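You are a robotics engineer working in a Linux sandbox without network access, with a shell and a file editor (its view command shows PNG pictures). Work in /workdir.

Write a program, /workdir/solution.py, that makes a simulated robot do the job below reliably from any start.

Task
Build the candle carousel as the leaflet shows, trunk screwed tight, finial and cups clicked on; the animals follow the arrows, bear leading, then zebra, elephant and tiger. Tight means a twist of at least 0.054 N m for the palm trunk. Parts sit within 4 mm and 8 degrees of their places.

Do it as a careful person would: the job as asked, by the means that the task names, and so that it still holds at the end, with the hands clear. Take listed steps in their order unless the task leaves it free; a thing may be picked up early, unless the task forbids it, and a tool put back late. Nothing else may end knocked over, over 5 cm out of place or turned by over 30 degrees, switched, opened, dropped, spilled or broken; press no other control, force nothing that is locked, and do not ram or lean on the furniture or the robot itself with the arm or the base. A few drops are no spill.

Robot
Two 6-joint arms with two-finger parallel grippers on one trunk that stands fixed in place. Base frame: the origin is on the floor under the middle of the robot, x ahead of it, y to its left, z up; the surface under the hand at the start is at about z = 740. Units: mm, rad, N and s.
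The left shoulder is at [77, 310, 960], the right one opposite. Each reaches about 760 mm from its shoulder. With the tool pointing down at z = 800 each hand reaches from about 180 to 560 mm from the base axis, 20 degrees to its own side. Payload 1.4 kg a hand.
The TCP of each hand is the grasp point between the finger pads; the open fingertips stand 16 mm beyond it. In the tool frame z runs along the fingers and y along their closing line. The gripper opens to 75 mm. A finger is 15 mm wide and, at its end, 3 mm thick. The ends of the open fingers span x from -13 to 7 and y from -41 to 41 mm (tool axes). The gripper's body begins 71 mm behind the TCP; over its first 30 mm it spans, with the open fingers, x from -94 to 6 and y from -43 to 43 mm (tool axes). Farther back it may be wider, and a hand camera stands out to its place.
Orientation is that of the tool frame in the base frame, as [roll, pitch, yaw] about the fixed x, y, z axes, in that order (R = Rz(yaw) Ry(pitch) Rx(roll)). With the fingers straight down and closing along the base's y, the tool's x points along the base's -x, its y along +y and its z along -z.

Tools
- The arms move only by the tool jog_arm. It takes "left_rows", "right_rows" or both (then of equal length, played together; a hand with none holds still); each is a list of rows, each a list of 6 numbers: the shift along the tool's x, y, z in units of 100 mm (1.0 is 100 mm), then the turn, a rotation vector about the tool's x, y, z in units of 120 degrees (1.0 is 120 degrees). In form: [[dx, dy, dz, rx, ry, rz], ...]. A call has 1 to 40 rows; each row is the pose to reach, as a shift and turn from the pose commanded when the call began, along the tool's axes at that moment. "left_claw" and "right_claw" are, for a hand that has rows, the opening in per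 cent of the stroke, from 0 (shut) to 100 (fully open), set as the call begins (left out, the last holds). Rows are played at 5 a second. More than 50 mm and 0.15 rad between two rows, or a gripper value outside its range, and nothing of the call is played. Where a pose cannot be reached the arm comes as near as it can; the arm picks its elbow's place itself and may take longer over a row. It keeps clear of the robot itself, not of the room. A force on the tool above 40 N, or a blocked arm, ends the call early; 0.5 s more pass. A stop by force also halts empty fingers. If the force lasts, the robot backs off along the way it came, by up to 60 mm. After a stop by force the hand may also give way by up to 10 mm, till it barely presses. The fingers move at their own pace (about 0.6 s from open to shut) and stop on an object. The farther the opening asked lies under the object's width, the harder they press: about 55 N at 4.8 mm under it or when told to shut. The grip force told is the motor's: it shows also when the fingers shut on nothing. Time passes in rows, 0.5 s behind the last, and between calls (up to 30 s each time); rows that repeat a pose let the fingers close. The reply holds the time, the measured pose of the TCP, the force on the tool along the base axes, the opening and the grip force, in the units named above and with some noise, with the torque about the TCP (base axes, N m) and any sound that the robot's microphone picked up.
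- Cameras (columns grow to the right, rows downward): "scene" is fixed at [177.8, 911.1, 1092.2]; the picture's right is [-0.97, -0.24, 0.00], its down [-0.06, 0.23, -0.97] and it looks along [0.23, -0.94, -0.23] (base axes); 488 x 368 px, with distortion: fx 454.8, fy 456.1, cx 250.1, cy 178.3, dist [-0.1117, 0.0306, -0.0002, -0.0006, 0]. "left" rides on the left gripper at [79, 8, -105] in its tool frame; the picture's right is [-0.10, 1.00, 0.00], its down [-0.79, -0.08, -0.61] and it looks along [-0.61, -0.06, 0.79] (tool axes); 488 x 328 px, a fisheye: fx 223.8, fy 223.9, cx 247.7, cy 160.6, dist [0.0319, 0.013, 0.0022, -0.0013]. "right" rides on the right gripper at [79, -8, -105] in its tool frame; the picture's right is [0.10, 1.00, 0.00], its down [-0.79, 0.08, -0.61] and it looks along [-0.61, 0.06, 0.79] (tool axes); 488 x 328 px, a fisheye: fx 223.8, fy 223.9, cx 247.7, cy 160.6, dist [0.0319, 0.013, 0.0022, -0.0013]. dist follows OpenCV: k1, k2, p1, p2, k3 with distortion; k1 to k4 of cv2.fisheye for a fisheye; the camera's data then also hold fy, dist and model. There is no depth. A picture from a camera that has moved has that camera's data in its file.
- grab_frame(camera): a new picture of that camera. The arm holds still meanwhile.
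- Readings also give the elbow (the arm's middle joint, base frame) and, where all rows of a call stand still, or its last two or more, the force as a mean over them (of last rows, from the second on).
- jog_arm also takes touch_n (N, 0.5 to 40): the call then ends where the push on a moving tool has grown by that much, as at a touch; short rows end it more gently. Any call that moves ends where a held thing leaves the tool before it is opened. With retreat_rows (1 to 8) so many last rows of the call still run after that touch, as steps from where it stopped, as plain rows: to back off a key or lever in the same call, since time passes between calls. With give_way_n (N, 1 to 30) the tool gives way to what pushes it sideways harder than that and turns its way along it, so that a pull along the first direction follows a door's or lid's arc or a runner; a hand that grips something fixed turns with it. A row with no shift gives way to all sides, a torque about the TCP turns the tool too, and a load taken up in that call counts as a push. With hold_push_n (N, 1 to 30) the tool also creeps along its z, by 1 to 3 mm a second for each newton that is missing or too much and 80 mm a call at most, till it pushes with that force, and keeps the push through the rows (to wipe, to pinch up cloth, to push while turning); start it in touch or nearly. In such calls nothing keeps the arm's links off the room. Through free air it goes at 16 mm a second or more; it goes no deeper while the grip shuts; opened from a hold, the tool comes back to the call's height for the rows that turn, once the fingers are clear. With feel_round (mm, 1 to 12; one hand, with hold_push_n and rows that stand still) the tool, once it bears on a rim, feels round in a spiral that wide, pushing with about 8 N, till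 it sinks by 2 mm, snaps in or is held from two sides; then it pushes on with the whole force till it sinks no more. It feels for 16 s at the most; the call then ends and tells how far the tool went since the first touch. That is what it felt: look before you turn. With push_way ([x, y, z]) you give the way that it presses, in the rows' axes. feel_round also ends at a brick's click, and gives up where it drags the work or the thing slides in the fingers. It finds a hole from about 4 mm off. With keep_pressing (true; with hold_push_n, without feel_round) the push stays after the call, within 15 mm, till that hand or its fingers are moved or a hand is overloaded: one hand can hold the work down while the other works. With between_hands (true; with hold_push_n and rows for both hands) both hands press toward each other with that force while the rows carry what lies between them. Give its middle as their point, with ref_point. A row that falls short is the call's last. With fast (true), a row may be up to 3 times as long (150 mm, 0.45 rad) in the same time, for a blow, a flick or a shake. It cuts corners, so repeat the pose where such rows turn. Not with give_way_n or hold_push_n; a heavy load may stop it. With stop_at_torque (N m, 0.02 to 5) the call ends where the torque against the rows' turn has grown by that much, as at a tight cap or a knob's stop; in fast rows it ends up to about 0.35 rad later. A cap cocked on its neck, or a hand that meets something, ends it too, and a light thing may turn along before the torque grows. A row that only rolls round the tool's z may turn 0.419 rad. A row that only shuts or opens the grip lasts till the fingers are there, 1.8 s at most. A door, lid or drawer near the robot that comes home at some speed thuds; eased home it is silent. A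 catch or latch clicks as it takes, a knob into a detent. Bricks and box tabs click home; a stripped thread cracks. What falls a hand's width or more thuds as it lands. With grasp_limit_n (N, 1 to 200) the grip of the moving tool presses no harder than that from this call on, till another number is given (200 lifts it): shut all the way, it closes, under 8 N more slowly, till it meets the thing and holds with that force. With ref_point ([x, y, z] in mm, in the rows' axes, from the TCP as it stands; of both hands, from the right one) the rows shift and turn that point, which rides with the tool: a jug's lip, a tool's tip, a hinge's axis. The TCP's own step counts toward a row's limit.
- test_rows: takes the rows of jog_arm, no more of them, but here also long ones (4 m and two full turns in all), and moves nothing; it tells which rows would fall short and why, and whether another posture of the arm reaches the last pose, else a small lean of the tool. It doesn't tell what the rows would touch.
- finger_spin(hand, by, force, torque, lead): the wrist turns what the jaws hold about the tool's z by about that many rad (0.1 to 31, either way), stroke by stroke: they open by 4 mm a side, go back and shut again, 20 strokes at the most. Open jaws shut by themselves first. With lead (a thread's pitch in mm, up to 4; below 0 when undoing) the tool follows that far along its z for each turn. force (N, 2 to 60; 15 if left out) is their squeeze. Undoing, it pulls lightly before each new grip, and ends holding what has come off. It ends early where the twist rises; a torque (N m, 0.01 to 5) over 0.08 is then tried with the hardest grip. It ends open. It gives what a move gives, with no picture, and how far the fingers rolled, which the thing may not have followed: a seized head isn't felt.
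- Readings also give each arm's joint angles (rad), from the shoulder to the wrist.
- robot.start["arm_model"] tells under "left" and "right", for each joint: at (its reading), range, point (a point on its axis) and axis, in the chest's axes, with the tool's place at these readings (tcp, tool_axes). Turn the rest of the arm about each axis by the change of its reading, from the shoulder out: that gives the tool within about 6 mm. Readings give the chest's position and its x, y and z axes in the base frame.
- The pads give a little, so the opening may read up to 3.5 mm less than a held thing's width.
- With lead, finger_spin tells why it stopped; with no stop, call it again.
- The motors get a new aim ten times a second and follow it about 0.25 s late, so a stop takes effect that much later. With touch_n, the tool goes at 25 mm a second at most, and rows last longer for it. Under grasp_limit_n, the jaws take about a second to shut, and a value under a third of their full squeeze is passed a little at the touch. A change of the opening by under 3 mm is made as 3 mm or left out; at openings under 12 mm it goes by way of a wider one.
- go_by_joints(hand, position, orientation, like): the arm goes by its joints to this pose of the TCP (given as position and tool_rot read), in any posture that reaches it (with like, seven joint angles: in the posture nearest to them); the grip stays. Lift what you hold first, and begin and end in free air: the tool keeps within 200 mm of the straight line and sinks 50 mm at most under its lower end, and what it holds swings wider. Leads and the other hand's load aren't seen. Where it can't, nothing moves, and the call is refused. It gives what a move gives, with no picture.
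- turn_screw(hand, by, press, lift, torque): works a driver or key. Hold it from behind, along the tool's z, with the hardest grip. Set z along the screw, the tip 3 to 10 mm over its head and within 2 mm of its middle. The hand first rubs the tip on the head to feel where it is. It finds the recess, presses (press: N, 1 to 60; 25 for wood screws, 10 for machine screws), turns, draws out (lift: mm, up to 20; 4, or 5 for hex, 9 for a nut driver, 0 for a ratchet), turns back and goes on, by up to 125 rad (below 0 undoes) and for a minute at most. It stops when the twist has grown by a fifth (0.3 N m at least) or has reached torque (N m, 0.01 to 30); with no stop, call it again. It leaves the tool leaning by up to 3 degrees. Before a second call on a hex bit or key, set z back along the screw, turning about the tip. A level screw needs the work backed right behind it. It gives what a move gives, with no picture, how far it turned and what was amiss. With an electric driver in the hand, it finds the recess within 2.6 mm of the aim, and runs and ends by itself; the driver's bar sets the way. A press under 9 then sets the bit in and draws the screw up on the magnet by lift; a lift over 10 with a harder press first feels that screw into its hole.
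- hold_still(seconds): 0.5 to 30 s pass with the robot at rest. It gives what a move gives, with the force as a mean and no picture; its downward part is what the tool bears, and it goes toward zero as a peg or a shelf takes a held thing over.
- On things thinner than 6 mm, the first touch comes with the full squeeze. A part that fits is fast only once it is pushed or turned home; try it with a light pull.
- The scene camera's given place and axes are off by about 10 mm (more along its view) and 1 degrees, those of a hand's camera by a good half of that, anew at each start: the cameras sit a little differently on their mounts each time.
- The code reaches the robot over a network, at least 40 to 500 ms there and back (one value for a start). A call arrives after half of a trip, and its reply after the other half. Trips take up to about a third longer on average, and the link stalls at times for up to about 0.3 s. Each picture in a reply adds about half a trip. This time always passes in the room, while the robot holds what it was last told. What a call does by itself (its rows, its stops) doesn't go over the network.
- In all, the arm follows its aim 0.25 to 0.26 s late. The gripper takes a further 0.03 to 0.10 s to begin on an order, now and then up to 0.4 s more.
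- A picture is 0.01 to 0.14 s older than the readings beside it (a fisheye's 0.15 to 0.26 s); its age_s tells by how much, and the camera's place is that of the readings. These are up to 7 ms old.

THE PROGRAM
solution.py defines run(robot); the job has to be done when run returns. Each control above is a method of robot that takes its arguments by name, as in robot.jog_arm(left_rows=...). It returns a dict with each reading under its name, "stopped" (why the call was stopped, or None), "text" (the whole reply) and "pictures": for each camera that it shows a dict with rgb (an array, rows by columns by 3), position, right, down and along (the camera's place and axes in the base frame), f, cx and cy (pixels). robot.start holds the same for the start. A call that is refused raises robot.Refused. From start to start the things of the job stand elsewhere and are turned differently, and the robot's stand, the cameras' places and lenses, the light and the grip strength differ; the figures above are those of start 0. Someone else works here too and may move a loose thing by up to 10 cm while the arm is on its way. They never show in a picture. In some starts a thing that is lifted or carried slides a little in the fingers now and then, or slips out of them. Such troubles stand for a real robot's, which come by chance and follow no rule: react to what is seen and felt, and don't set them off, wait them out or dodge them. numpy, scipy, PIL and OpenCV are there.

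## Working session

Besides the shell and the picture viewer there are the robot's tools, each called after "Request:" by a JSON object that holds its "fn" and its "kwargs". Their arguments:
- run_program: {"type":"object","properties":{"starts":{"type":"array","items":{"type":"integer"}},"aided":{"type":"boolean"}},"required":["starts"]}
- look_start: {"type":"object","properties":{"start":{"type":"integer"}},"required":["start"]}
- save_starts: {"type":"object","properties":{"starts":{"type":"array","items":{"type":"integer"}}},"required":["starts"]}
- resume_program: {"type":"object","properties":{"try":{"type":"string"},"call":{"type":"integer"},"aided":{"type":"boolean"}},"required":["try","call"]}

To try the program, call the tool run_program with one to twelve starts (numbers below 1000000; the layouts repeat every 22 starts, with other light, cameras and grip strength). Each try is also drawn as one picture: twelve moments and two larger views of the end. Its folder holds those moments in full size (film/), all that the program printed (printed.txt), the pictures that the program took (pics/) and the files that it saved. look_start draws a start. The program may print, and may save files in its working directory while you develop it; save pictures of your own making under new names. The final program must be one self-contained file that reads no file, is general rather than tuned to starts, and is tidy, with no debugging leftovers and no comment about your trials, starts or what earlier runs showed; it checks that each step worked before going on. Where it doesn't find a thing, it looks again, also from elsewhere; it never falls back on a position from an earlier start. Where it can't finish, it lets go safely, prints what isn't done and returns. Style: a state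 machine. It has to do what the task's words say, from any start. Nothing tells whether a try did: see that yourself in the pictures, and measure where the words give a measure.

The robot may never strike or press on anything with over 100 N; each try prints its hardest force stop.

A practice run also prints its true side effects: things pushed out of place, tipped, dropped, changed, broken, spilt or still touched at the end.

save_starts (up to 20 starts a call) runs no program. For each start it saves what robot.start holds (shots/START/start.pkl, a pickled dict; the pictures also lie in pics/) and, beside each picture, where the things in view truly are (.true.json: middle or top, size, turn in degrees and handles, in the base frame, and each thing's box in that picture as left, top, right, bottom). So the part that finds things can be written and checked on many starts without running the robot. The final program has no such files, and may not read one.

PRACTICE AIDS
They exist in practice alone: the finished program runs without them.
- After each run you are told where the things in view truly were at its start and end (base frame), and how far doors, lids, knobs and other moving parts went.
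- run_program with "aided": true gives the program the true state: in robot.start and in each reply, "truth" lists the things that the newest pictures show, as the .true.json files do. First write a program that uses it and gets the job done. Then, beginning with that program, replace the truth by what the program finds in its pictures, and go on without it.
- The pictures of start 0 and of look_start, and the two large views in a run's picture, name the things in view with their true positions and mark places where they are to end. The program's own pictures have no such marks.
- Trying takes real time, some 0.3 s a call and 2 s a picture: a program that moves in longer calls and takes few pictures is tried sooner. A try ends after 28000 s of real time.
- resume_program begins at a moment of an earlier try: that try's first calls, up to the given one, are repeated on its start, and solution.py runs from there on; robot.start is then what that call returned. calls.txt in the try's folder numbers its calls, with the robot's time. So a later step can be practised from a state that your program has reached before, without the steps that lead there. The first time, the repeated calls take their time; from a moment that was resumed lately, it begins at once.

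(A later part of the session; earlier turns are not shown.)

Request:
{"fn": "run_program", "kwargs": {"starts": [67,69,71,72,73,74,76,79,83,84], "aided": true}}

```text
start 67: the program ran to its end; ended at 472 s after 292 calls; force stops 0; side effects: none; picture: runs/048_start67/film.png
truly, at the start (base frame, mm): carousel base middle [533.0, -115.0, 770.0], turned -90.0 degrees; brass collar middle [387.0, -69.0, 748.0], turned 5.0 degrees; carousel turntable middle [649.0, -323.0, 761.0], turned 143.0 degrees; wooden tiger middle [705.0, -144.0, 758.0], turned -90.0 degrees; wooden elephant middle [391.0, -5.0, 760.0], turned 88.0 degrees; wooden zebra middle [366.0, -197.0, 763.0], turned 148.0 degrees; wooden bear middle [372.0, -135.0, 758.0], turned 81.0 degrees; palm crown middle [356.0, -275.0, 751.0], turned 81.0 degrees; carousel fan middle [483.0, -344.0, 754.0], turned 92.0 degrees; thin red candle middle [443.0, 110.0, 779.0], turned 90.0 degrees; thin red candle middle [493.0, 110.0, 779.0], turned 90.0 degrees; thin red candle middle [543.0, 110.0, 779.0], turned 90.0 degrees; thin red candle middle [593.0, 110.0, 779.0], turned 90.0 degrees; palm trunk middle [648.0, 60.0, 813.0], turned 90.0 degrees; brass finial middle [443.0, 177.0, 750.0], turned 121.0 degrees; candle cup middle [744.0, 87.0, 755.0], turned 102.0 degrees
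truly, at the end (base frame, mm): carousel base middle [533.0, -115.0, 770.0], turned -90.0 degrees; carousel turntable middle [533.0, -115.0, 795.0], turned 156.0 degrees; wooden tiger middle [705.0, -144.0, 758.0], turned -90.0 degrees; wooden elephant middle [545.0, -82.0, 798.0], turned 156.0 degrees; wooden zebra middle [503.0, -104.0, 802.0], turned -114.0 degrees; wooden bear middle [521.0, -149.0, 796.0], turned -24.0 degrees; palm crown middle [356.0, -275.0, 751.0], turned 81.0 degrees; carousel fan middle [483.0, -344.0, 754.0], turned 92.0 degrees; thin red candle middle [443.0, 110.0, 779.0], turned 90.0 degrees; thin red candle middle [493.0, 110.0, 779.0], turned 90.0 degrees; thin red candle middle [543.0, 110.0, 779.0], turned 90.0 degrees; thin red candle middle [593.0, 110.0, 779.0], turned 90.0 degrees; palm trunk middle [648.0, 60.0, 813.0], turned 90.0 degrees; brass finial middle [443.0, 177.0, 750.0], turned 121.0 degrees; candle cup middle [744.0, 87.0, 755.0], turned 102.0 degrees; candle cup middle [526.0, 198.0, 755.0], turned 38.0 degrees
pick: stopped in row 5 (right hand): the held thing left the tool; the commanded pose is now the measured one
the collar has slipped out of the fingers
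pick: no room for the right hand at the tiger
plan: no hand can get at the tiger
plan: no hand can get at the tiger
plan: no hand can get at the tiger
plan: no hand can get at the tiger
plan: no hand can get at the tiger
plan: no hand can get at the tiger
plan: no hand can get at the tiger
plan: no hand can get at the tiger
plan: no hand can get at the tiger
plan: no hand can get at the tiger
plan: no hand can get at the tiger
not done: tiger, trunk, crown, fan, finial, cup, cup, cup, cup, candle, candle, candle, candle

start 69: the program ran to its end; ended at 459 s after 321 calls; force stops 0; side effects: carousel elephant is still touched; picture: runs/048_start69/film.png
truly, at the start (base frame, mm): carousel base middle [562.0, -134.0, 770.0], turned -179.0 degrees; brass collar middle [350.0, -154.0, 748.0], turned 176.0 degrees; carousel turntable middle [627.0, -386.0, 761.0], turned -66.0 degrees; wooden tiger middle [438.0, 146.0, 758.0], turned 133.0 degrees; wooden elephant middle [342.0, 52.0, 760.0], turned -77.0 degrees; wooden zebra middle [423.0, -130.0, 763.0], turned 58.0 degrees; wooden bear middle [399.0, -275.0, 758.0], turned 110.0 degrees; palm crown middle [346.0, -383.0, 751.0], turned -70.0 degrees; carousel fan middle [478.0, -410.0, 754.0], turned 100.0 degrees; thin red candle middle [443.0, 60.0, 779.0], turned 90.0 degrees; thin red candle middle [493.0, 60.0, 779.0], turned 90.0 degrees; thin red candle middle [543.0, 60.0, 779.0], turned 90.0 degrees; thin red candle middle [593.0, 60.0, 779.0], turned 90.0 degrees; palm trunk middle [648.0, 10.0, 813.0], turned 90.0 degrees; brass finial middle [659.0, 106.0, 750.0], turned -18.0 degrees; candle cup middle [384.0, -41.0, 755.0], turned -65.0 degrees
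truly, at the end (base frame, mm): carousel base middle [562.0, -134.0, 770.0], turned -179.0 degrees; carousel turntable middle [562.0, -134.0, 795.0], turned -1.0 degrees; wooden tiger middle [438.0, 146.0, 758.0], turned 133.0 degrees; wooden elephant middle [287.0, 381.0, 985.0], turned 0.0 degrees; wooden zebra middle [598.0, -133.0, 801.0], turned 89.0 degrees; wooden bear middle [560.0, -98.0, 796.0], turned 178.0 degrees; palm crown middle [346.0, -383.0, 751.0], turned -70.0 degrees; carousel fan middle [478.0, -410.0, 754.0], turned 100.0 degrees; thin red candle middle [443.0, 60.0, 779.0], turned 90.0 degrees; thin red candle middle [493.0, 60.0, 779.0], turned 90.0 degrees; thin red candle middle [543.0, 60.0, 779.0], turned 90.0 degrees; thin red candle middle [593.0, 60.0, 779.0], turned 90.0 degrees; palm trunk middle [648.0, 10.0, 813.0], turned 90.0 degrees; brass finial middle [659.0, 106.0, 750.0], turned -18.0 degrees; candle cup middle [384.0, -41.0, 755.0], turned -65.0 degrees; candle cup middle [319.0, -35.0, 755.0], turned 3.0 degrees
insert: the turntable is not where it was
insert: no room for the left hand at the elephant
recover: no room for the left hand at the elephant
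recover: no room for the left hand at the elephant
recover: no room for the left hand at the elephant
recover: no room for the left hand at the elephant
recover: no room for the left hand at the elephant
recover: no room for the left hand at the elephant
recover: no room for the left hand at the elephant
recover: no room for the left hand at the elephant
recover: no room for the left hand at the elephant
recover: no room for the left hand at the elephant
recover: no room for the left hand at the elephant
finish: no room for the left hand at the elephant
not done: elephant, tiger, trunk, crown, fan, finial, cup, cup, cup, cup, candle, candle, candle, candle

start 71: the program ran to its end; ended at 1546 s after 1139 calls; force stops 0; side effects: none; picture: runs/048_start71/film.png
truly, at the start (base frame, mm): carousel base middle [533.0, -115.0, 770.0], turned -90.0 degrees; brass collar middle [330.0, -66.0, 748.0], turned 66.0 degrees; carousel turntable middle [639.0, -297.0, 761.0], turned -78.0 degrees; wooden tiger middle [393.0, -49.0, 758.0], turned 99.0 degrees; wooden elephant middle [348.0, 158.0, 760.0], turned -55.0 degrees; wooden zebra middle [321.0, 30.0, 763.0], turned 88.0 degrees; wooden bear middle [388.0, -145.0, 758.0], turned 34.0 degrees; palm crown middle [376.0, -209.0, 751.0], turned -180.0 degrees; carousel fan middle [489.0, -347.0, 754.0], turned 93.0 degrees; thin red candle middle [443.0, 110.0, 779.0], turned 90.0 degrees; thin red candle middle [493.0, 110.0, 779.0], turned 90.0 degrees; thin red candle middle [543.0, 110.0, 779.0], turned 90.0 degrees; thin red candle middle [593.0, 110.0, 779.0], turned 90.0 degrees; palm trunk middle [648.0, 60.0, 813.0], turned 90.0 degrees; brass finial middle [542.0, 21.0,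 750.0], turned 170.0 degrees; candle cup middle [442.0, 192.0, 755.0], turned -74.0 degrees
truly, at the end (base frame, mm): carousel base middle [533.0, -115.0, 770.0], turned -90.0 degrees; carousel turntable middle [533.0, -115.0, 795.0], turned 121.0 degrees; wooden tiger middle [503.0, -134.0, 796.0], turned -59.0 degrees; wooden elephant middle [553.0, -145.0, 798.0], turned 31.0 degrees; wooden zebra middle [564.0, -95.0, 801.0], turned 121.0 degrees; wooden bear middle [513.0, -85.0, 796.0], turned -149.0 degrees; palm crown middle [533.0, -115.0, 889.0], turned 177.0 degrees; carousel fan middle [484.0, -340.0, 754.0], turned 103.0 degrees; thin red candle middle [443.0, 110.0, 779.0], turned 90.0 degrees; thin red candle middle [493.0, 110.0, 779.0], turned 90.0 degrees; thin red candle middle [543.0, 110.0, 779.0], turned 90.0 degrees; thin red candle middle [593.0, 110.0, 779.0], turned 90.0 degrees; palm trunk middle [533.0, -115.0, 873.0], turned -160.0 degrees; brass finial middle [542.0, 21.0, 750.0], turned 170.0 degrees; candle cup middle [442.0, 192.0, 755.0], turned -74.0 degrees; candle cup middle [673.0, -33.0, 755.0], turned 146.0 degrees
insert: the turntable is not where it was
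insert: the crown does not go in
insert: the trunk is not where it was
insert: the trunk is not where it was
insert: the trunk is not where it was
insert: the trunk is not where it was
insert: the trunk is not where it was
insert: the trunk is not where it was
insert: the trunk is not where it was
insert: the trunk is not where it was
insert: the trunk is not where it was
insert: the trunk is not where it was
insert: the trunk is not where it was
insert: the trunk is not where it was
not done: fan, finial, cup, cup, cup, cup, candle, candle, candle, candle

start 72: the program ran to its end; ended at 1034 s after 534 calls; force stops 0; side effects: none; picture: runs/048_start72/film.png
truly, at the start (base frame, mm): carousel base middle [483.0, -115.0, 770.0], turned -90.0 degrees; brass collar middle [349.0, -45.0, 748.0], turned -84.0 degrees; carousel turntable middle [570.0, -316.0, 761.0], turned -75.0 degrees; wooden tiger middle [500.0, 192.0, 758.0], turned -96.0 degrees; wooden elephant middle [296.0, -66.0, 760.0], turned 102.0 degrees; wooden zebra middle [299.0, -418.0, 763.0], turned 20.0 degrees; wooden bear middle [307.0, 75.0, 758.0], turned -154.0 degrees; palm crown middle [309.0, -167.0, 751.0], turned -123.0 degrees; carousel fan middle [423.0, -355.0, 754.0], turned 105.0 degrees; thin red candle middle [381.0, 110.0, 779.0], turned 91.0 degrees; thin red candle middle [431.0, 110.0, 779.0], turned 91.0 degrees; thin red candle middle [481.0, 111.0, 779.0], turned 91.0 degrees; thin red candle middle [531.0, 112.0, 779.0], turned 91.0 degrees; palm trunk middle [586.0, 62.0, 813.0], turned 91.0 degrees; brass finial middle [554.0, 50.0, 768.0], turned 82.0 degrees; candle cup middle [271.0, 14.0, 755.0], turned 96.0 degrees
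truly, at the end (base frame, mm): carousel base middle [483.0, -115.0, 770.0], turned -90.0 degrees; carousel turntable middle [483.0, -115.0, 795.0], turned -23.0 degrees; wooden tiger middle [500.0, 192.0, 758.0], turned -96.0 degrees; wooden elephant middle [296.0, -66.0, 760.0], turned 102.0 degrees; wooden zebra middle [288.0, -394.0, 747.0], turned 19.0 degrees; wooden bear middle [449.0, -103.0, 796.0], turned -113.0 degrees; palm crown middle [309.0, -167.0, 751.0], turned -123.0 degrees; carousel fan middle [423.0, -355.0, 754.0], turned 105.0 degrees; thin red candle middle [381.0, 110.0, 779.0], turned 91.0 degrees; thin red candle middle [431.0, 110.0, 779.0], turned 91.0 degrees; thin red candle middle [481.0, 111.0, 779.0], turned 91.0 degrees; thin red candle middle [531.0, 112.0, 779.0], turned 91.0 degrees; palm trunk middle [586.0, 62.0, 813.0], turned 91.0 degrees; brass finial middle [554.0, 50.0, 768.0], turned 82.0 degrees; candle cup middle [271.0, 14.0, 755.0], turned 96.0 degrees; candle cup middle [662.0, 152.0, 755.0], turned 131.0 degrees
insert: the bear does not go in
pick: the zebra is not where it was
pick: no room for the right hand at the zebra
plan: no hand can get at the zebra
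plan: no hand can get at the zebra
plan: no hand can get at the zebra
plan: no hand can get at the zebra
not done: zebra, elephant, tiger, trunk, crown, fan, finial, cup, cup, cup, cup, candle, candle, candle, candle

start 73: the program ran to its end; ended at 1389 s after 1077 calls; force stops 0; side effects: none; picture: runs/048_start73/film.png
truly, at the start (base frame, mm): carousel base middle [461.0, -80.0, 770.0], turned -88.0 degrees; brass collar middle [605.0, -174.0, 748.0], turned -50.0 degrees; carousel turntable middle [572.0, -299.0, 761.0], turned -71.0 degrees; wooden tiger middle [296.0, -366.0, 758.0], turned -29.0 degrees; wooden elephant middle [292.0, 167.0, 760.0], turned 45.0 degrees; wooden zebra middle [388.0, -234.0, 763.0], turned 5.0 degrees; wooden bear middle [305.0, 41.0, 758.0], turned 84.0 degrees; palm crown middle [291.0, -158.0, 751.0], turned 122.0 degrees; carousel fan middle [423.0, -350.0, 754.0], turned 93.0 degrees; thin red candle middle [393.0, 110.0, 779.0], turned 90.0 degrees; thin red candle middle [443.0, 110.0, 779.0], turned 90.0 degrees; thin red candle middle [493.0, 110.0, 779.0], turned 90.0 degrees; thin red candle middle [543.0, 110.0, 779.0], turned 90.0 degrees; palm trunk middle [598.0, 60.0, 813.0], turned 90.0 degrees; brass finial middle [606.0, -49.0, 750.0], turned 92.0 degrees; candle cup middle [393.0, 60.0, 763.0], turned 90.0 degrees
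truly, at the end (base frame, mm): carousel base middle [461.0, -80.0, 770.0], turned -88.0 degrees; carousel turntable middle [461.0, -80.0, 795.0], turned 135.0 degrees; wooden tiger middle [487.0, -105.0, 796.0], turned 45.0 degrees; wooden elephant middle [486.0, -53.0, 798.0], turned 135.0 degrees; wooden zebra middle [435.0, -56.0, 801.0], turned -135.0 degrees; wooden bear middle [438.0, -107.0, 796.0], turned -45.0 degrees; palm crown middle [461.0, -81.0, 889.0], turned 93.0 degrees; carousel fan middle [461.0, -80.0, 914.0], turned 139.0 degrees; thin red candle middle [393.0, 110.0, 779.0], turned 90.0 degrees; thin red candle middle [443.0, 110.0, 779.0], turned 90.0 degrees; thin red candle middle [493.0, 110.0, 779.0], turned 90.0 degrees; thin red candle middle [543.0, 110.0, 779.0], turned 90.0 degrees; palm trunk middle [461.0, -80.0, 873.0], turned -143.0 degrees; brass finial middle [461.0, -80.0, 942.0], turned -168.0 degrees; candle cup middle [407.0, -137.0, 773.0], turned 79.0 degrees; candle cup middle [404.0, -27.0, 773.0], turned 17.0 degrees
pick: no room for the right hand at the collar
pick: the zebra is not where it was
pick: the zebra is not where it was
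pick: the zebra is not where it was
insert: no room for the right hand at the cup
pick: the cup is not where it was
pick: the cup is not where it was
pick: the cup is not where it was
pick: the cup is not where it was
pick: the cup is not where it was
pick: the cup is not where it was
pick: the cup is not where it was
pick: the cup is not where it was
pick: the cup is not where it was
pick: the cup is not where it was
pick: the cup is not where it was
not done: cup, cup, candle, candle, candle, candle

start 74: the program ran to its end; ended at 1311 s after 1041 calls; force stops 0; side effects: carousel cup0 is still touched; picture: runs/048_start74/film.png
truly, at the start (base frame, mm): carousel base middle [433.0, -115.0, 770.0], turned -90.0 degrees; brass collar middle [294.0, -89.0, 748.0], turned 34.0 degrees; carousel turntable middle [532.0, -309.0, 761.0], turned -76.0 degrees; wooden tiger middle [291.0, 67.0, 758.0], turned 83.0 degrees; wooden elephant middle [614.0, 178.0, 760.0], turned 120.0 degrees; wooden zebra middle [239.0, 199.0, 763.0], turned -63.0 degrees; wooden bear middle [518.0, 172.0, 758.0], turned -119.0 degrees; palm crown middle [271.0, -259.0, 751.0], turned 110.0 degrees; carousel fan middle [362.0, -360.0, 754.0], turned 94.0 degrees; thin red candle middle [345.0, 107.0, 779.0], turned 92.0 degrees; thin red candle middle [395.0, 109.0, 779.0], turned 92.0 degrees; thin red candle middle [445.0, 110.0, 779.0], turned 92.0 degrees; thin red candle middle [495.0, 112.0, 779.0], turned 92.0 degrees; palm trunk middle [551.0, 64.0, 813.0], turned 92.0 degrees; brass finial middle [279.0, -27.0, 750.0], turned -153.0 degrees; candle cup middle [724.0, 111.0, 755.0], turned 60.0 degrees
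truly, at the end (base frame, mm): carousel base middle [433.0, -116.0, 770.0], turned -89.0 degrees; carousel turntable middle [433.0, -115.0, 795.0], turned 130.0 degrees; wooden tiger middle [460.0, -92.0, 796.0], turned 129.0 degrees; wooden elephant middle [409.0, -89.0, 798.0], turned -140.0 degrees; wooden zebra middle [407.0, -140.0, 801.0], turned -50.0 degrees; wooden bear middle [458.0, -141.0, 796.0], turned 40.0 degrees; palm crown middle [434.0, -116.0, 889.0], turned 153.0 degrees; carousel fan middle [433.0, -115.0, 914.0], turned 141.0 degrees; thin red candle middle [345.0, 107.0, 779.0], turned 92.0 degrees; thin red candle middle [395.0, 109.0, 779.0], turned 92.0 degrees; thin red candle middle [445.0, 110.0, 779.0], turned 92.0 degrees; thin red candle middle [495.0, 112.0, 779.0], turned 92.0 degrees; palm trunk middle [433.0, -115.0, 873.0], turned -137.0 degrees; brass finial middle [433.0, -115.0, 942.0], turned -165.0 degrees; candle cup middle [279.0, 381.0, 985.0], turned 83.0 degrees; candle cup middle [379.0, -171.0, 773.0], turned -82.0 degrees
pick: the bear is not where it was
pick: the left hand cannot reach [618. 179. 805.]
insert: the elephant does not go in
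pick: the cup is not where it was
set_down: no room for the left hand at the cup
recover: no room for the left hand at the cup
recover: no room for the left hand at the cup
recover: no room for the left hand at the cup
recover: no room for the left hand at the cup
recover: no room for the left hand at the cup
recover: no room for the left hand at the cup
recover: no room for the left hand at the cup
recover: no room for the left hand at the cup
recover: no room for the left hand at the cup
recover: no room for the left hand at the cup
finish: no room for the left hand at the cup
not done: cup, candle, candle, candle, candle

start 76: the program ran to its end; ended at 1977 s after 1701 calls; force stops 0; side effects: carousel cup3 is still touched; picture: runs/048_start76/film.png
truly, at the start (base frame, mm): carousel base middle [433.0, -115.0, 770.0], turned -90.0 degrees; brass collar middle [355.0, -245.0, 748.0], turned 118.0 degrees; carousel turntable middle [556.0, -384.0, 761.0], turned 95.0 degrees; wooden tiger middle [368.0, 178.0, 758.0], turned 9.0 degrees; wooden elephant middle [629.0, 182.0, 760.0], turned 52.0 degrees; wooden zebra middle [260.0, -157.0, 763.0], turned 68.0 degrees; wooden bear middle [292.0, -47.0, 758.0], turned -60.0 degrees; palm crown middle [284.0, -294.0, 751.0], turned 97.0 degrees; carousel fan middle [407.0, -352.0, 754.0], turned 95.0 degrees; thin red candle middle [318.0, 106.0, 779.0], turned 84.0 degrees; thin red candle middle [368.0, 101.0, 779.0], turned 84.0 degrees; thin red candle middle [417.0, 96.0, 779.0], turned 84.0 degrees; thin red candle middle [467.0, 91.0, 779.0], turned 84.0 degrees; palm trunk middle [517.0, 36.0, 813.0], turned 84.0 degrees; brass finial middle [492.0, 175.0, 750.0], turned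 9.0 degrees; candle cup middle [603.0, 104.0, 755.0], turned -146.0 degrees
truly, at the end (base frame, mm): carousel base middle [433.0, -115.0, 770.0], turned -90.0 degrees; carousel turntable middle [433.0, -115.0, 795.0], turned -36.0 degrees; wooden tiger middle [463.0, -136.0, 796.0], turned 54.0 degrees; wooden elephant middle [454.0, -85.0, 798.0], turned 144.0 degrees; wooden zebra middle [404.0, -95.0, 801.0], turned -127.0 degrees; wooden bear middle [414.0, -145.0, 796.0], turned -37.0 degrees; palm crown middle [434.0, -115.0, 889.0], turned 90.0 degrees; carousel fan middle [433.0, -115.0, 914.0], turned 129.0 degrees; thin red candle middle [318.0, 106.0, 779.0], turned 84.0 degrees; thin red candle middle [368.0, 101.0, 779.0], turned 84.0 degrees; thin red candle middle [417.0, 96.0, 779.0], turned 84.0 degrees; thin red candle middle [467.0, 91.0, 779.0], turned 84.0 degrees; palm trunk middle [433.0, -115.0, 873.0], turned -140.0 degrees; brass finial middle [433.0, -115.0, 942.0], turned 120.0 degrees; candle cup middle [488.0, -60.0, 773.0], turned 138.0 degrees; candle cup middle [378.0, -60.0, 773.0], turned 102.0 degrees
insert: the turntable does not go in
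insert: the turntable does not go in
insert: the turntable does not go in
pick: the turntable is not where it was
insert: the turntable does not go in
insert: the turntable does not go in
insert: no room for the right hand at the bear
insert: no room for the right hand at the zebra
recover: no room for the right hand at the zebra
verify: the cup does not sit well
insert: no room for the left hand at the cup
insert: the cup does not go in
recover: no room for the right hand at the cup
recover: no room for the right hand at the cup
recover: no room for the right hand at the cup
recover: no room for the right hand at the cup
recover: no room for the right hand at the cup
recover: no room for the right hand at the cup
recover: no room for the right hand at the cup
recover: no room for the right hand at the cup
recover: no room for the right hand at the cup
recover: no room for the right hand at the cup
recover: no room for the right hand at the cup
finish: no room for the right hand at the cup
not done: cup, candle, candle, candle, candle

start 79: the program ran to its end; ended at 1360 s after 1062 calls; force stops 0; side effects: carousel cup2 is still touched; picture: runs/048_start79/film.png
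truly, at the start (base frame, mm): carousel base middle [483.0, -215.0, 770.0], turned -90.0 degrees; brass collar middle [655.0, -261.0, 748.0], turned 137.0 degrees; carousel turntable middle [572.0, -413.0, 761.0], turned -79.0 degrees; wooden tiger middle [305.0, -493.0, 758.0], turned -70.0 degrees; wooden elephant middle [654.0, -5.0, 760.0], turned 97.0 degrees; wooden zebra middle [418.0, -347.0, 763.0], turned 103.0 degrees; wooden bear middle [289.0, 135.0, 758.0], turned -121.0 degrees; palm crown middle [319.0, -362.0, 751.0], turned 115.0 degrees; carousel fan middle [428.0, -460.0, 754.0], turned 100.0 degrees; thin red candle middle [314.0, -6.0, 779.0], turned 86.0 degrees; thin red candle middle [364.0, -10.0, 779.0], turned 86.0 degrees; thin red candle middle [414.0, -13.0, 779.0], turned 86.0 degrees; thin red candle middle [464.0, -17.0, 779.0], turned 86.0 degrees; palm trunk middle [515.0, -71.0, 813.0], turned 86.0 degrees; brass finial middle [558.0, 57.0, 750.0], turned -81.0 degrees; candle cup middle [339.0, -269.0, 755.0], turned -49.0 degrees
truly, at the end (base frame, mm): carousel base middle [483.0, -215.0, 770.0], turned -90.0 degrees; carousel turntable middle [483.0, -215.0, 795.0], turned 118.0 degrees; wooden tiger middle [514.0, -198.0, 796.0], turned 118.0 degrees; wooden elephant middle [464.0, -184.0, 798.0], turned -152.0 degrees; wooden zebra middle [452.0, -234.0, 801.0], turned -62.0 degrees; wooden bear middle [501.0, -245.0, 796.0], turned 28.0 degrees; palm crown middle [482.0, -215.0, 889.0], turned 172.0 degrees; carousel fan middle [483.0, -215.0, 914.0], turned 124.0 degrees; thin red candle middle [314.0, -6.0, 779.0], turned 86.0 degrees; thin red candle middle [364.0, -10.0, 779.0], turned 86.0 degrees; thin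 red candle middle [414.0, -13.0, 779.0], turned 86.0 degrees; thin red candle middle [464.0, -17.0, 779.0], turned 86.0 degrees; palm trunk middle [483.0, -215.0, 873.0], turned -146.0 degrees; brass finial middle [483.0, -215.0, 942.0], turned 141.0 degrees; candle cup middle [428.0, -160.0, 773.0], turned -37.0 degrees; candle cup middle [436.0, 65.0, 755.0], turned -53.0 degrees
pick: the fingers shut to 0 mm on the crown
pick: the crown is not where it was
insert: the fan does not go in
insert: no room for the left hand at the cup
insert: no room for the right hand at the cup
insert: no room for the right hand at the cup
recover: no room for the right hand at the cup
recover: no room for the right hand at the cup
recover: no room for the right hand at the cup
recover: no room for the right hand at the cup
recover: no room for the right hand at the cup
recover: no room for the right hand at the cup
recover: no room for the right hand at the cup
recover: no room for the right hand at the cup
recover: no room for the right hand at the cup
recover: no room for the right hand at the cup
finish: no room for the right hand at the cup
not done: cup, cup, candle, candle, candle, candle

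start 83: the program ran to its end; ended at 511 s after 446 calls; force stops 0; side effects: carousel collar is still touched; picture: runs/048_start83/film.png
truly, at the start (base frame, mm): carousel base middle [584.0, -91.0, 770.0], turned -86.0 degrees; brass collar middle [682.0, -417.0, 748.0], turned 32.0 degrees; carousel turntable middle [638.0, -328.0, 761.0], turned -95.0 degrees; wooden tiger middle [330.0, 6.0, 758.0], turned -21.0 degrees; wooden elephant middle [353.0, 57.0, 760.0], turned 84.0 degrees; wooden zebra middle [418.0, -46.0, 763.0], turned -87.0 degrees; wooden bear middle [427.0, -182.0, 758.0], turned 130.0 degrees; palm crown middle [381.0, -262.0, 751.0], turned 105.0 degrees; carousel fan middle [473.0, -371.0, 754.0], turned 100.0 degrees; thin red candle middle [443.0, 110.0, 779.0], turned 90.0 degrees; thin red candle middle [493.0, 110.0, 779.0], turned 90.0 degrees; thin red candle middle [543.0, 110.0, 779.0], turned 90.0 degrees; thin red candle middle [593.0, 110.0, 779.0], turned 90.0 degrees; palm trunk middle [648.0, 60.0, 813.0], turned 90.0 degrees; brass finial middle [683.0, 148.0, 750.0], turned 140.0 degrees; candle cup middle [619.0, 194.0, 755.0], turned 33.0 degrees
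truly, at the end (base frame, mm): carousel base middle [584.0, -91.0, 770.0], turned -86.0 degrees; brass collar middle [282.0, 379.0, 990.0], turned 155.0 degrees; carousel turntable middle [638.0, -328.0, 761.0], turned -95.0 degrees; wooden tiger middle [330.0, 6.0, 758.0], turned -21.0 degrees; wooden elephant middle [353.0, 57.0, 760.0], turned 84.0 degrees; wooden zebra middle [418.0, -46.0, 763.0], turned -87.0 degrees; wooden bear middle [427.0, -182.0, 758.0], turned 130.0 degrees; palm crown middle [381.0, -262.0, 751.0], turned 105.0 degrees; carousel fan middle [473.0, -371.0, 754.0], turned 100.0 degrees; thin red candle middle [443.0, 110.0, 779.0], turned 90.0 degrees; thin red candle middle [493.0, 110.0, 779.0], turned 90.0 degrees; thin red candle middle [543.0, 110.0, 779.0], turned 90.0 degrees; thin red candle middle [593.0, 110.0, 779.0], turned 90.0 degrees; palm trunk middle [648.0, 60.0, 813.0], turned 90.0 degrees; brass finial middle [683.0, 148.0, 750.0], turned 140.0 degrees; candle cup middle [619.0, 194.0, 755.0], turned 33.0 degrees
insert: the collar does not go in
insert: the collar does not go in
insert: the collar does not go in
recover: no room for the left hand at the collar
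recover: no room for the left hand at the collar
recover: no room for the left hand at the collar
recover: no room for the left hand at the collar
recover: no room for the left hand at the collar
recover: no room for the left hand at the collar
recover: no room for the left hand at the collar
recover: no room for the left hand at the collar
finish: no room for the left hand at the collar
not done: collar, turntable, bear, zebra, elephant, tiger, trunk, crown, fan, finial, cup, cup, cup, cup, candle, candle, candle, candle

start 84: the program ran to its end; ended at 446 s after 308 calls; force stops 0; side effects: none; picture: runs/048_start84/film.png
truly, at the start (base frame, mm): carousel base middle [417.0, -148.0, 770.0], turned 172.0 degrees; brass collar middle [357.0, 48.0, 748.0], turned 80.0 degrees; carousel turntable middle [602.0, -379.0, 761.0], turned -60.0 degrees; wooden tiger middle [282.0, -173.0, 758.0], turned -88.0 degrees; wooden elephant middle [385.0, 158.0, 760.0], turned 177.0 degrees; wooden zebra middle [477.0, -294.0, 763.0], turned -10.0 degrees; wooden bear middle [335.0, -13.0, 758.0], turned -1.0 degrees; palm crown middle [291.0, -318.0, 751.0], turned 81.0 degrees; carousel fan middle [429.0, -405.0, 754.0], turned 97.0 degrees; thin red candle middle [410.0, 66.0, 779.0], turned 87.0 degrees; thin red candle middle [460.0, 64.0, 779.0], turned 87.0 degrees; thin red candle middle [510.0, 61.0, 779.0], turned 87.0 degrees; thin red candle middle [560.0, 59.0, 779.0], turned 87.0 degrees; palm trunk middle [612.0, 6.0, 813.0], turned 87.0 degrees; brass finial middle [672.0, 76.0, 750.0], turned -24.0 degrees; candle cup middle [339.0, 108.0, 755.0], turned 163.0 degrees
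truly, at the end (base frame, mm): carousel base middle [417.0, -148.0, 770.0], turned 172.0 degrees; carousel turntable middle [417.0, -148.0, 795.0], turned -24.0 degrees; wooden tiger middle [282.0, -173.0, 758.0], turned -88.0 degrees; wooden elephant middle [385.0, 158.0, 760.0], turned 177.0 degrees; wooden zebra middle [506.0, -313.0, 747.0], turned -170.0 degrees; wooden bear middle [450.0, -161.0, 796.0], turned 65.0 degrees; palm crown middle [291.0, -318.0, 751.0], turned 81.0 degrees; carousel fan middle [391.0, -406.0, 754.0], turned 96.0 degrees; thin red candle middle [410.0, 66.0, 779.0], turned 87.0 degrees; thin red candle middle [460.0, 64.0, 779.0], turned 87.0 degrees; thin red candle middle [510.0, 61.0, 779.0], turned 87.0 degrees; thin red candle middle [560.0, 59.0, 779.0], turned 87.0 degrees; palm trunk middle [612.0, 6.0, 813.0], turned 87.0 degrees; brass finial middle [672.0, 76.0, 750.0], turned -24.0 degrees; candle cup middle [339.0, 108.0, 755.0], turned 163.0 degrees; candle cup middle [273.0, -14.0, 755.0], turned -162.0 degrees
pick: the fingers shut to 0 mm on the zebra
pick: the zebra is not where it was
pick: the fingers shut to 0 mm on the zebra
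pick: the zebra is not where it was
plan: no hand can bring the zebra to its place
plan: no hand can bring the zebra to its place
plan: no hand can bring the zebra to its place
plan: no hand can bring the zebra to its place
plan: no hand can bring the zebra to its place
plan: no hand can bring the zebra to its place
not done: zebra, elephant, tiger, trunk, crown, fan, finial, cup, cup, cup, cup, candle, candle, candle, candle
```

```bash
cd /workdir; ls; wc -l src/*; ls runs | tail -15
```

```text
__pycache__
an1.py
an2.py
an3.py
ba.py
base_x.py
cal0.py
colours.pkl
dry.py
exp
f1.py
f2.py
f3.py
fitm.py
g1.py
g10.py
g11.py
g12.py
g13.py
g14.py
g15.py
g16.py
g2.py
g3.py
g4.py
g5.py
g6.py
g7.py
g8.py
g9.py
geo.py
h1.py
h10.py
h11.py
h12.py
h1a.txt
h1b.txt
h2.py
h3.py
h4.py
h5.py
h6.py
h7.py
h8.py
h9.py
i1.py
i2.py
i3.py
i4.py
i5.py
i6.py
i7.py
i8.py
i9.py
j1.py
j2.py
j3.py
j4.py
k1.pkl
k1.py
k2.py
kin.py
lib.py
m1.py
m2.py
m3.py
m4.py
m5.py
m6.py
m7.py
m8.py
m9.py
mk.sh
opt.json
pics
plot.py
prof.py
runs
shots
solution.py
src
src_old1
src_old2
start0
tab.py
up.py
v
viz.py
   140 src/a_kin.py
   130 src/b_cam.py
   137 src/c_cal.py
   205 src/d_parts.py
   165 src/e_fit.py
    64 src/e_paint.py
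   218 src/e_see.py
   162 src/f_arm.py
   236 src/g_room.py
   289 src/h_plan.py
    92 src/j_stock.py
   196 src/k_hand.py
   305 src/m_main.py
    66 src/x_debug.py
  2405 total
043_start32
044_start32
045_start61
046_start32
047_start32
048_start67
048_start69
048_start71
048_start72
048_start73
048_start74
048_start76
048_start79
048_start83
048_start84
```

```bash
cd /workdir; cat src/m_main.py
```

```text
# ------------------------------------------------------------ the state machine

CLICK_PUSHES = {"finial": (22.0, 28.0, 32.0), "cup": (27.0, 34.0, 34.0)}   # N
RUNNING_PUSH = 7.0    # N; keeps the turntable still while the trunk's thread runs
TIGHT_PUSH = 24.0     # N; under it the turntable turns along only at a twist of some 0.09 N m
PATIENCE = 12         # attempts at one step

# The left hand's poses for the survey (x, y, z, and yaw, pitch and roll in degrees); the right hand mirrors them.
TOUR = np.array([(290, 330, 960, 0, -12, 0), (420, 330, 950, 0, 0, 0), (550, 320, 950, 0, 22, 0), (520, 200, 960, -20, 30, 25),
                 (400, 230, 950, -80, 5, 0), (300, 130, 950, -30, -5, 0), (430, 110, 960, -25, 8, -20), (550, 100, 960, -20, 42, 0),
                 (420, 170, 950, 30, 18, 15), (370, 170, 960, 70, 5, -10), (330, 270, 1000, 0, 30, -25),
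                 (300, 20, 1000, -35, 25, 20), (400, 0, 980, -60, 35, 0), (470, 260, 1090, 0, 35, 0)], float)
TABLE_LOW, TABLE_HIGH = np.array([140.0, -600]), np.array([800.0, 300])
SEARCH_SPOTS = np.array([(x, y, TABLE) for y in (-390, -220, -20, 150) for x in (290, 450, 620)])


class Builder:
    """Each state is a method that gives the next state; any trouble leads to recover."""

    def __init__(self, robot):
        self.link = Link(robot)
        self.room = Room(self.link.arms)
        self.hands = {arm.side: Hand(arm, self.room) for arm in self.link.arms}
        self.hand = self.hands["right"]   # the one at work
        self.part = self.held = self.target = self.trouble = None
        self.last_seen, self.shunned, self.attempts, self.inspections = None, [], 0, 0

    def run(self):
        state = self.survey
        while state:
            try:
                state = state()
            except Trouble as trouble:
                print(f"{state.__name__}: {trouble}")
                self.trouble, self.attempts = trouble, self.attempts + 1
                state = self.recover if self.attempts < PATIENCE else self.finish

    def put_to_work(self, side):
        if self.hand is not self.hands[side]:
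            self.hand.park()
        self.hand = self.hands[side]
        return self.hand

    def look_at(self, point, count):
        return self.put_to_work("left" if point[1] > 0 else "right").views_of(point, count)

    def step_done(self):
        self.shunned, self.attempts = [], 0
        return self.choose

    def survey(self):
        """Pictures the table with both hands, calibrates the arms by these pictures and finds the things."""
        room, shots = self.room, []
        calibrations = [arm.calibration for arm in room.arms]
        for arm in room.arms:
            arm.anchor()
            arm.swing(PARK[arm.side], PARK_AXES)
        for arm, mirror in zip(room.arms, (-1, 1)):
            for pose in TOUR * [1, mirror, 1, mirror, 1, mirror]:
                arm.swing(pose[:3], tool_axes(*np.radians(pose[3:])))
                shots.append(arm.look())
            arm.swing(PARK[arm.side], PARK_AXES)
        calibrate(shots, calibrations)
        for calibration in calibrations:
            calibration.table_hue = table_hue([shot for shot in shots if shot.side == calibration.side])
        room.things = []
        take_stock(room, Chart(shots, TABLE_LOW, TABLE_HIGH), BIG_THINGS, rise=3)
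        if not (room.named("base") and room.named("rack")):
            raise Trouble("the base or the rack is not in sight")
        level_by(room.things, shots, calibrations)
        take_stock(room, Chart(shots, TABLE_LOW, TABLE_HIGH), SMALL_THINGS)
        refit_all(room.things, shots, 2.5)
        level_by(room.things, shots, calibrations)
        room.clutter = Clutter(shots, room.things)
        for arm in room.arms:
            arm.locate()
            arm.anchor()
        return self.step_done()

    def choose(self):
        """Takes up the first of the leaflet's steps that is not done."""
        room, base = self.room, self.room.named("base")[0]
        if self.attempts >= PATIENCE:
            return self.finish
        for name, count in STEPS.items():
            seated = [part for part in room.named(name) if part.seat]
            loose = [part for part in room.named(name) if not part.seat]
            self.part = next((part for part in seated if name in PROUD and not part.fast), None)
            if self.part:
                return self.screw if name == "trunk" else self.click
            if len(seated) < count:
                if name == "cup" and len(seated) >= 2 and range_of(base.position) > FAR_RANGE and norm(plan_tow(room, base)[1]):
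                    return self.tow
                if len(seated) + len(loose) < count and (self.last_seen is not None or not loose):
                    return self.search
                self.part = min(loose, key=lambda part: norm(part.position - base.position))
                return self.plan
        return self.inspect

    def plan(self):
        """Settles the next move; before the palm goes up, parts that it would hem in are brought forward."""
        room, seats = self.room, free_seats(self.room, self.part.name)
        if self.part.name == "bear" and len(seats) > 1:
            price_pockets(room, seats)
        early = self.part.name == "trunk" and self.attempts < PATIENCE / 2 and stranded(room)
        self.part, arm, self.held, self.target = (plan_fetch(room, early, self.shunned) if early
                                                  else plan_transfer(room, self.part, seats, self.shunned))
        self.put_to_work(arm.side)
        return self.pick

    def pick(self):
        self.hand.pick(self.part, self.held)
        return self.insert if isinstance(self.target, Seat) else self.set_down

    def set_down(self):
        self.room.fetched.append(self.hand.set_down(self.target))
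        self.held, self.attempts = None, self.attempts + 1
        return self.choose

    def insert(self):
        clicks = self.link.clicks
        self.hand.insert(self.target)
        self.part = self.hand.release()
        self.seat_part(self.target)
        self.part.fast = self.link.clicks > clicks and self.part.name in CLICK_PUSHES
        return self.verify

    def seat_part(self, seat):
        part = self.part
        if part.name == "turntable":
            seat.yaw = part.yaw() - seat.host.yaw()
        if part.name == "fan":
            part.shape = FAN_ON_ROD
        part.seat = seat
        part.take(seat.thing())

    def unseat(self, part, seen):
        """Takes a part that does not sit well for a loose one, or for missing if it was not seen."""
        part.seat, part.fast, part.shape = None, False, SHAPES[part.name]
        if seen is None:
            raise Lost(part)
        part.take(seen)
        raise Trouble(f"the {part.name} does not sit well")

    def verify(self):
        """Lets go of a seated part and sees that it sits well, looking twice if need be."""
        part = self.part
        shots = self.hand.leave(part, self.held.width + DROP_SLACK)
        seen, sits = sight_on_seat(self.room, part, part.seat, shots)
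        if not sits:
            seen, sits = sight_on_seat(self.room, part, part.seat, self.hand.views_of(part.middle(), 4))
        if not sits:
            self.unseat(part, seen)
        self.held = None
        return self.step_done()

    def click(self):
        """Grips a seated cup or finial anew and pushes it down till it is heard to click."""
        pushes = CLICK_PUSHES[self.part.name]
        arm, self.held = plan_grip(self.room, self.part, pushes[-1], self.shunned)
        self.put_to_work(arm.side).grasp(self.part, self.held, DROP_SLACK, (0, 14))
        clicks = self.link.clicks
        for push in pushes:
            arm.follow(np.tile(arm.true_joints, (5, 1)), push)
            trace("pushed", push, arm.tcp - arm.goal[0], arm.force, self.link.clicks - clicks)
            if self.link.clicks > clicks:
                self.part.fast = True
                return self.verify
        raise Trouble(f"the {self.part.name} does not click")

    def screw(self):
        """Runs the trunk down, stroke by stroke, then turns on under a hard push till the turntable goes along."""
        arm, self.held, axes, angle = plan_strokes(self.room, self.part, TIGHT_PUSH)
        hand, opening = self.put_to_work(arm.side), self.held.width + PICK_SLACK
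        centre = hand.grasp(self.part, self.held, PICK_SLACK, LIFTS, (self.part.axes.T @ axes @ self.held.axes)[None]).position
        push = RUNNING_PUSH
        for _ in range(int(14 * np.pi / angle)):
            follow_turntable(self.room, [arm.look()])
            hand.swivel(centre, -angle, push)
            arm.grip(opening)
            hand.swivel(centre, angle)
            went_along = follow_turntable(self.room, [arm.look()]) < -angle / 2
            if went_along and push == TIGHT_PUSH:
                self.part.fast = True
                return self.verify
            push = TIGHT_PUSH if went_along else push
            arm.settle(1.0, 1)
            hand.close_on(self.held, opening)
        raise Trouble("the trunk does not get tight")

    def tow(self):
        """Draws the carousel nearer by a clicked cup, so that the far studs come within reach."""
        room, base = self.room, self.room.named("base")[0]
        self.attempts += 1
        self.part, shift = plan_tow(room, base)
        arm, self.held = plan_grip(room, self.part, 0.0, self.shunned)
        hand = self.put_to_work(arm.side)
        hand.grasp(self.part, self.held, DROP_SLACK, (0, 14))
        start, path = arm.tcp, arm.line(arm.tcp + shift, arm.goal[1], 6)
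        free = np.logical_and.accumulate(room.clear(arm, path, arm.width + DROP_SLACK, skip=room.carousel()))
        if not free.any():
            raise Trouble("no room to draw the carousel nearer")
        arm.follow(path[free], learn=False)
        arm.relax()
        trace("towed", shift, arm.tcp - start, free.mean())
        room.correct(base, towed(base, self.part, (arm.tcp - start) * [1, 1, 0]))
        relocate(room, base, hand.leave(self.part, self.held.width + DROP_SLACK))
        self.held = None
        return self.choose

    def search(self):
        """Looks for what is missing: around the place where it was last seen, else all over the table."""
        room, place, self.last_seen = self.room, self.last_seen, None
        count = len(room.things)
        if place is not None:
            spot = np.r_[place[:2], TABLE + 10]
            take_stock(room, Chart(self.look_at(spot, 4), spot[:2] - 170, spot[:2] + 170), BIG_THINGS + SMALL_THINGS)
        else:
            shots = [shot for spot in SEARCH_SPOTS for shot in self.look_at(spot, 2 + self.attempts % 2)]
            take_stock(room, Chart(shots, TABLE_LOW, TABLE_HIGH), BIG_THINGS + SMALL_THINGS)
            self.attempts += 3 * (len(room.things) == count)
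        return self.choose

    def find_carousel(self):
        """Finds the base anew, and how far the turntable has turned."""
        room, base = self.room, self.room.named("base")[0]
        shots = self.look_at(base.point([0, 0, 40]), 5)
        loose = [thing for thing in room.things if thing not in room.carousel()]
        seen = sight(room, base, shots) or next(iter(Chart(shots, base.position[:2] - 230, base.position[:2] + 230).find(["base"], loose)), None)
        if seen is None:
            raise Lost(base)
        room.correct(base, seen.moved(axes=rot_z(base.yaw() + wrap(seen.yaw() - base.yaw(), np.pi / 2))))
        for turntable in room.named("turntable"):
            if turntable.seat:
                follow_turntable(room, shots)
                guesses = [(turntable.moved(axes=rot_z(angle) @ turntable.axes), doubt(1, 0.1, 0.6)) for angle in (0, -0.3, 0.3, -0.6, 0.6)]
                room.correct(turntable, best_fit(guesses, shots, others(room, turntable)))
        return self.choose

    def recover(self):
        """Frees the hand after a trouble, and takes note of what has gone astray."""
        room, arm, lost = self.room, self.hand.arm, getattr(self.trouble, "thing", None)
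        if room.clutter is None:
            return self.survey
        self.link.call("hold_still", seconds=0.5)
        if self.held and not lost:
            self.shunned.append((arm.side, self.held))
        if arm.held and is_empty(arm, arm.held):
            print(f"the {arm.held.name} has slipped out of the fingers")
            part, arm.held = arm.load(), None
            if isinstance(self.target, Seat) and norm((part.position - self.target.thing().position)[:2]) < 8:
                self.part = part
                room.things.append(part)
                self.seat_part(self.target)
                return self.verify
            self.last_seen = part.middle()
        self.free_hand()
        self.held = None
        if lost in room.carousel():
            return self.find_carousel
        if lost in room.things:
            room.things.remove(lost)
            self.last_seen = lost.middle()
        return self.choose

    def free_hand(self):
        """Sets a held part down where that is easiest, or opens the fingers."""
        room, arm = self.room, self.hand.arm
        if arm.held:
            rests = rests_for(room, self.part) + [self.part]
            costs = [Holds.single(arm.held).options(room, arm, rest, DROP_SLACK, LIFTS)[0].min()
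                     + norm(rest.position - arm.tcp) / 100 + 5 * (rest.axes[2, 2] < 0.9) for rest in rests]
            self.hand.set_down(rests[np.argmin(costs)])
        elif self.held and arm.width < self.held.width + 3:
            arm.relax()
            arm.grip(self.held.width + DROP_SLACK)

    def inspect(self):
        """Looks the finished carousel over."""
        room = self.room
        self.inspections += 1
        if self.inspections > 3:
            return self.finish
        shots = self.look_at(room.named("base")[0].point([0, 0, 70]), 5)
        relocate(room, room.named("base")[0], shots)
        for part in room.carousel():
            if part.name in ("cup", "candle", "finial", "fan"):
                sight_on_seat(room, part, part.seat, shots)
        return self.finish

    def finish(self):
        """Takes the hands clear, and tells what is left undone."""
        for step in (self.free_hand, self.hand.park) if self.room.clutter else ():
            try:
                step()
            except Trouble as trouble:
                print(f"finish: {trouble}")
        done = Counter(part.name for part in self.room.things if part.seat and (part.fast or part.name not in PROUD))
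        undone = Counter(STEPS) - done
        print("not done: " + ", ".join(undone.elements()) if undone else "the carousel is built")


def run(robot):
    Builder(robot).run()
```

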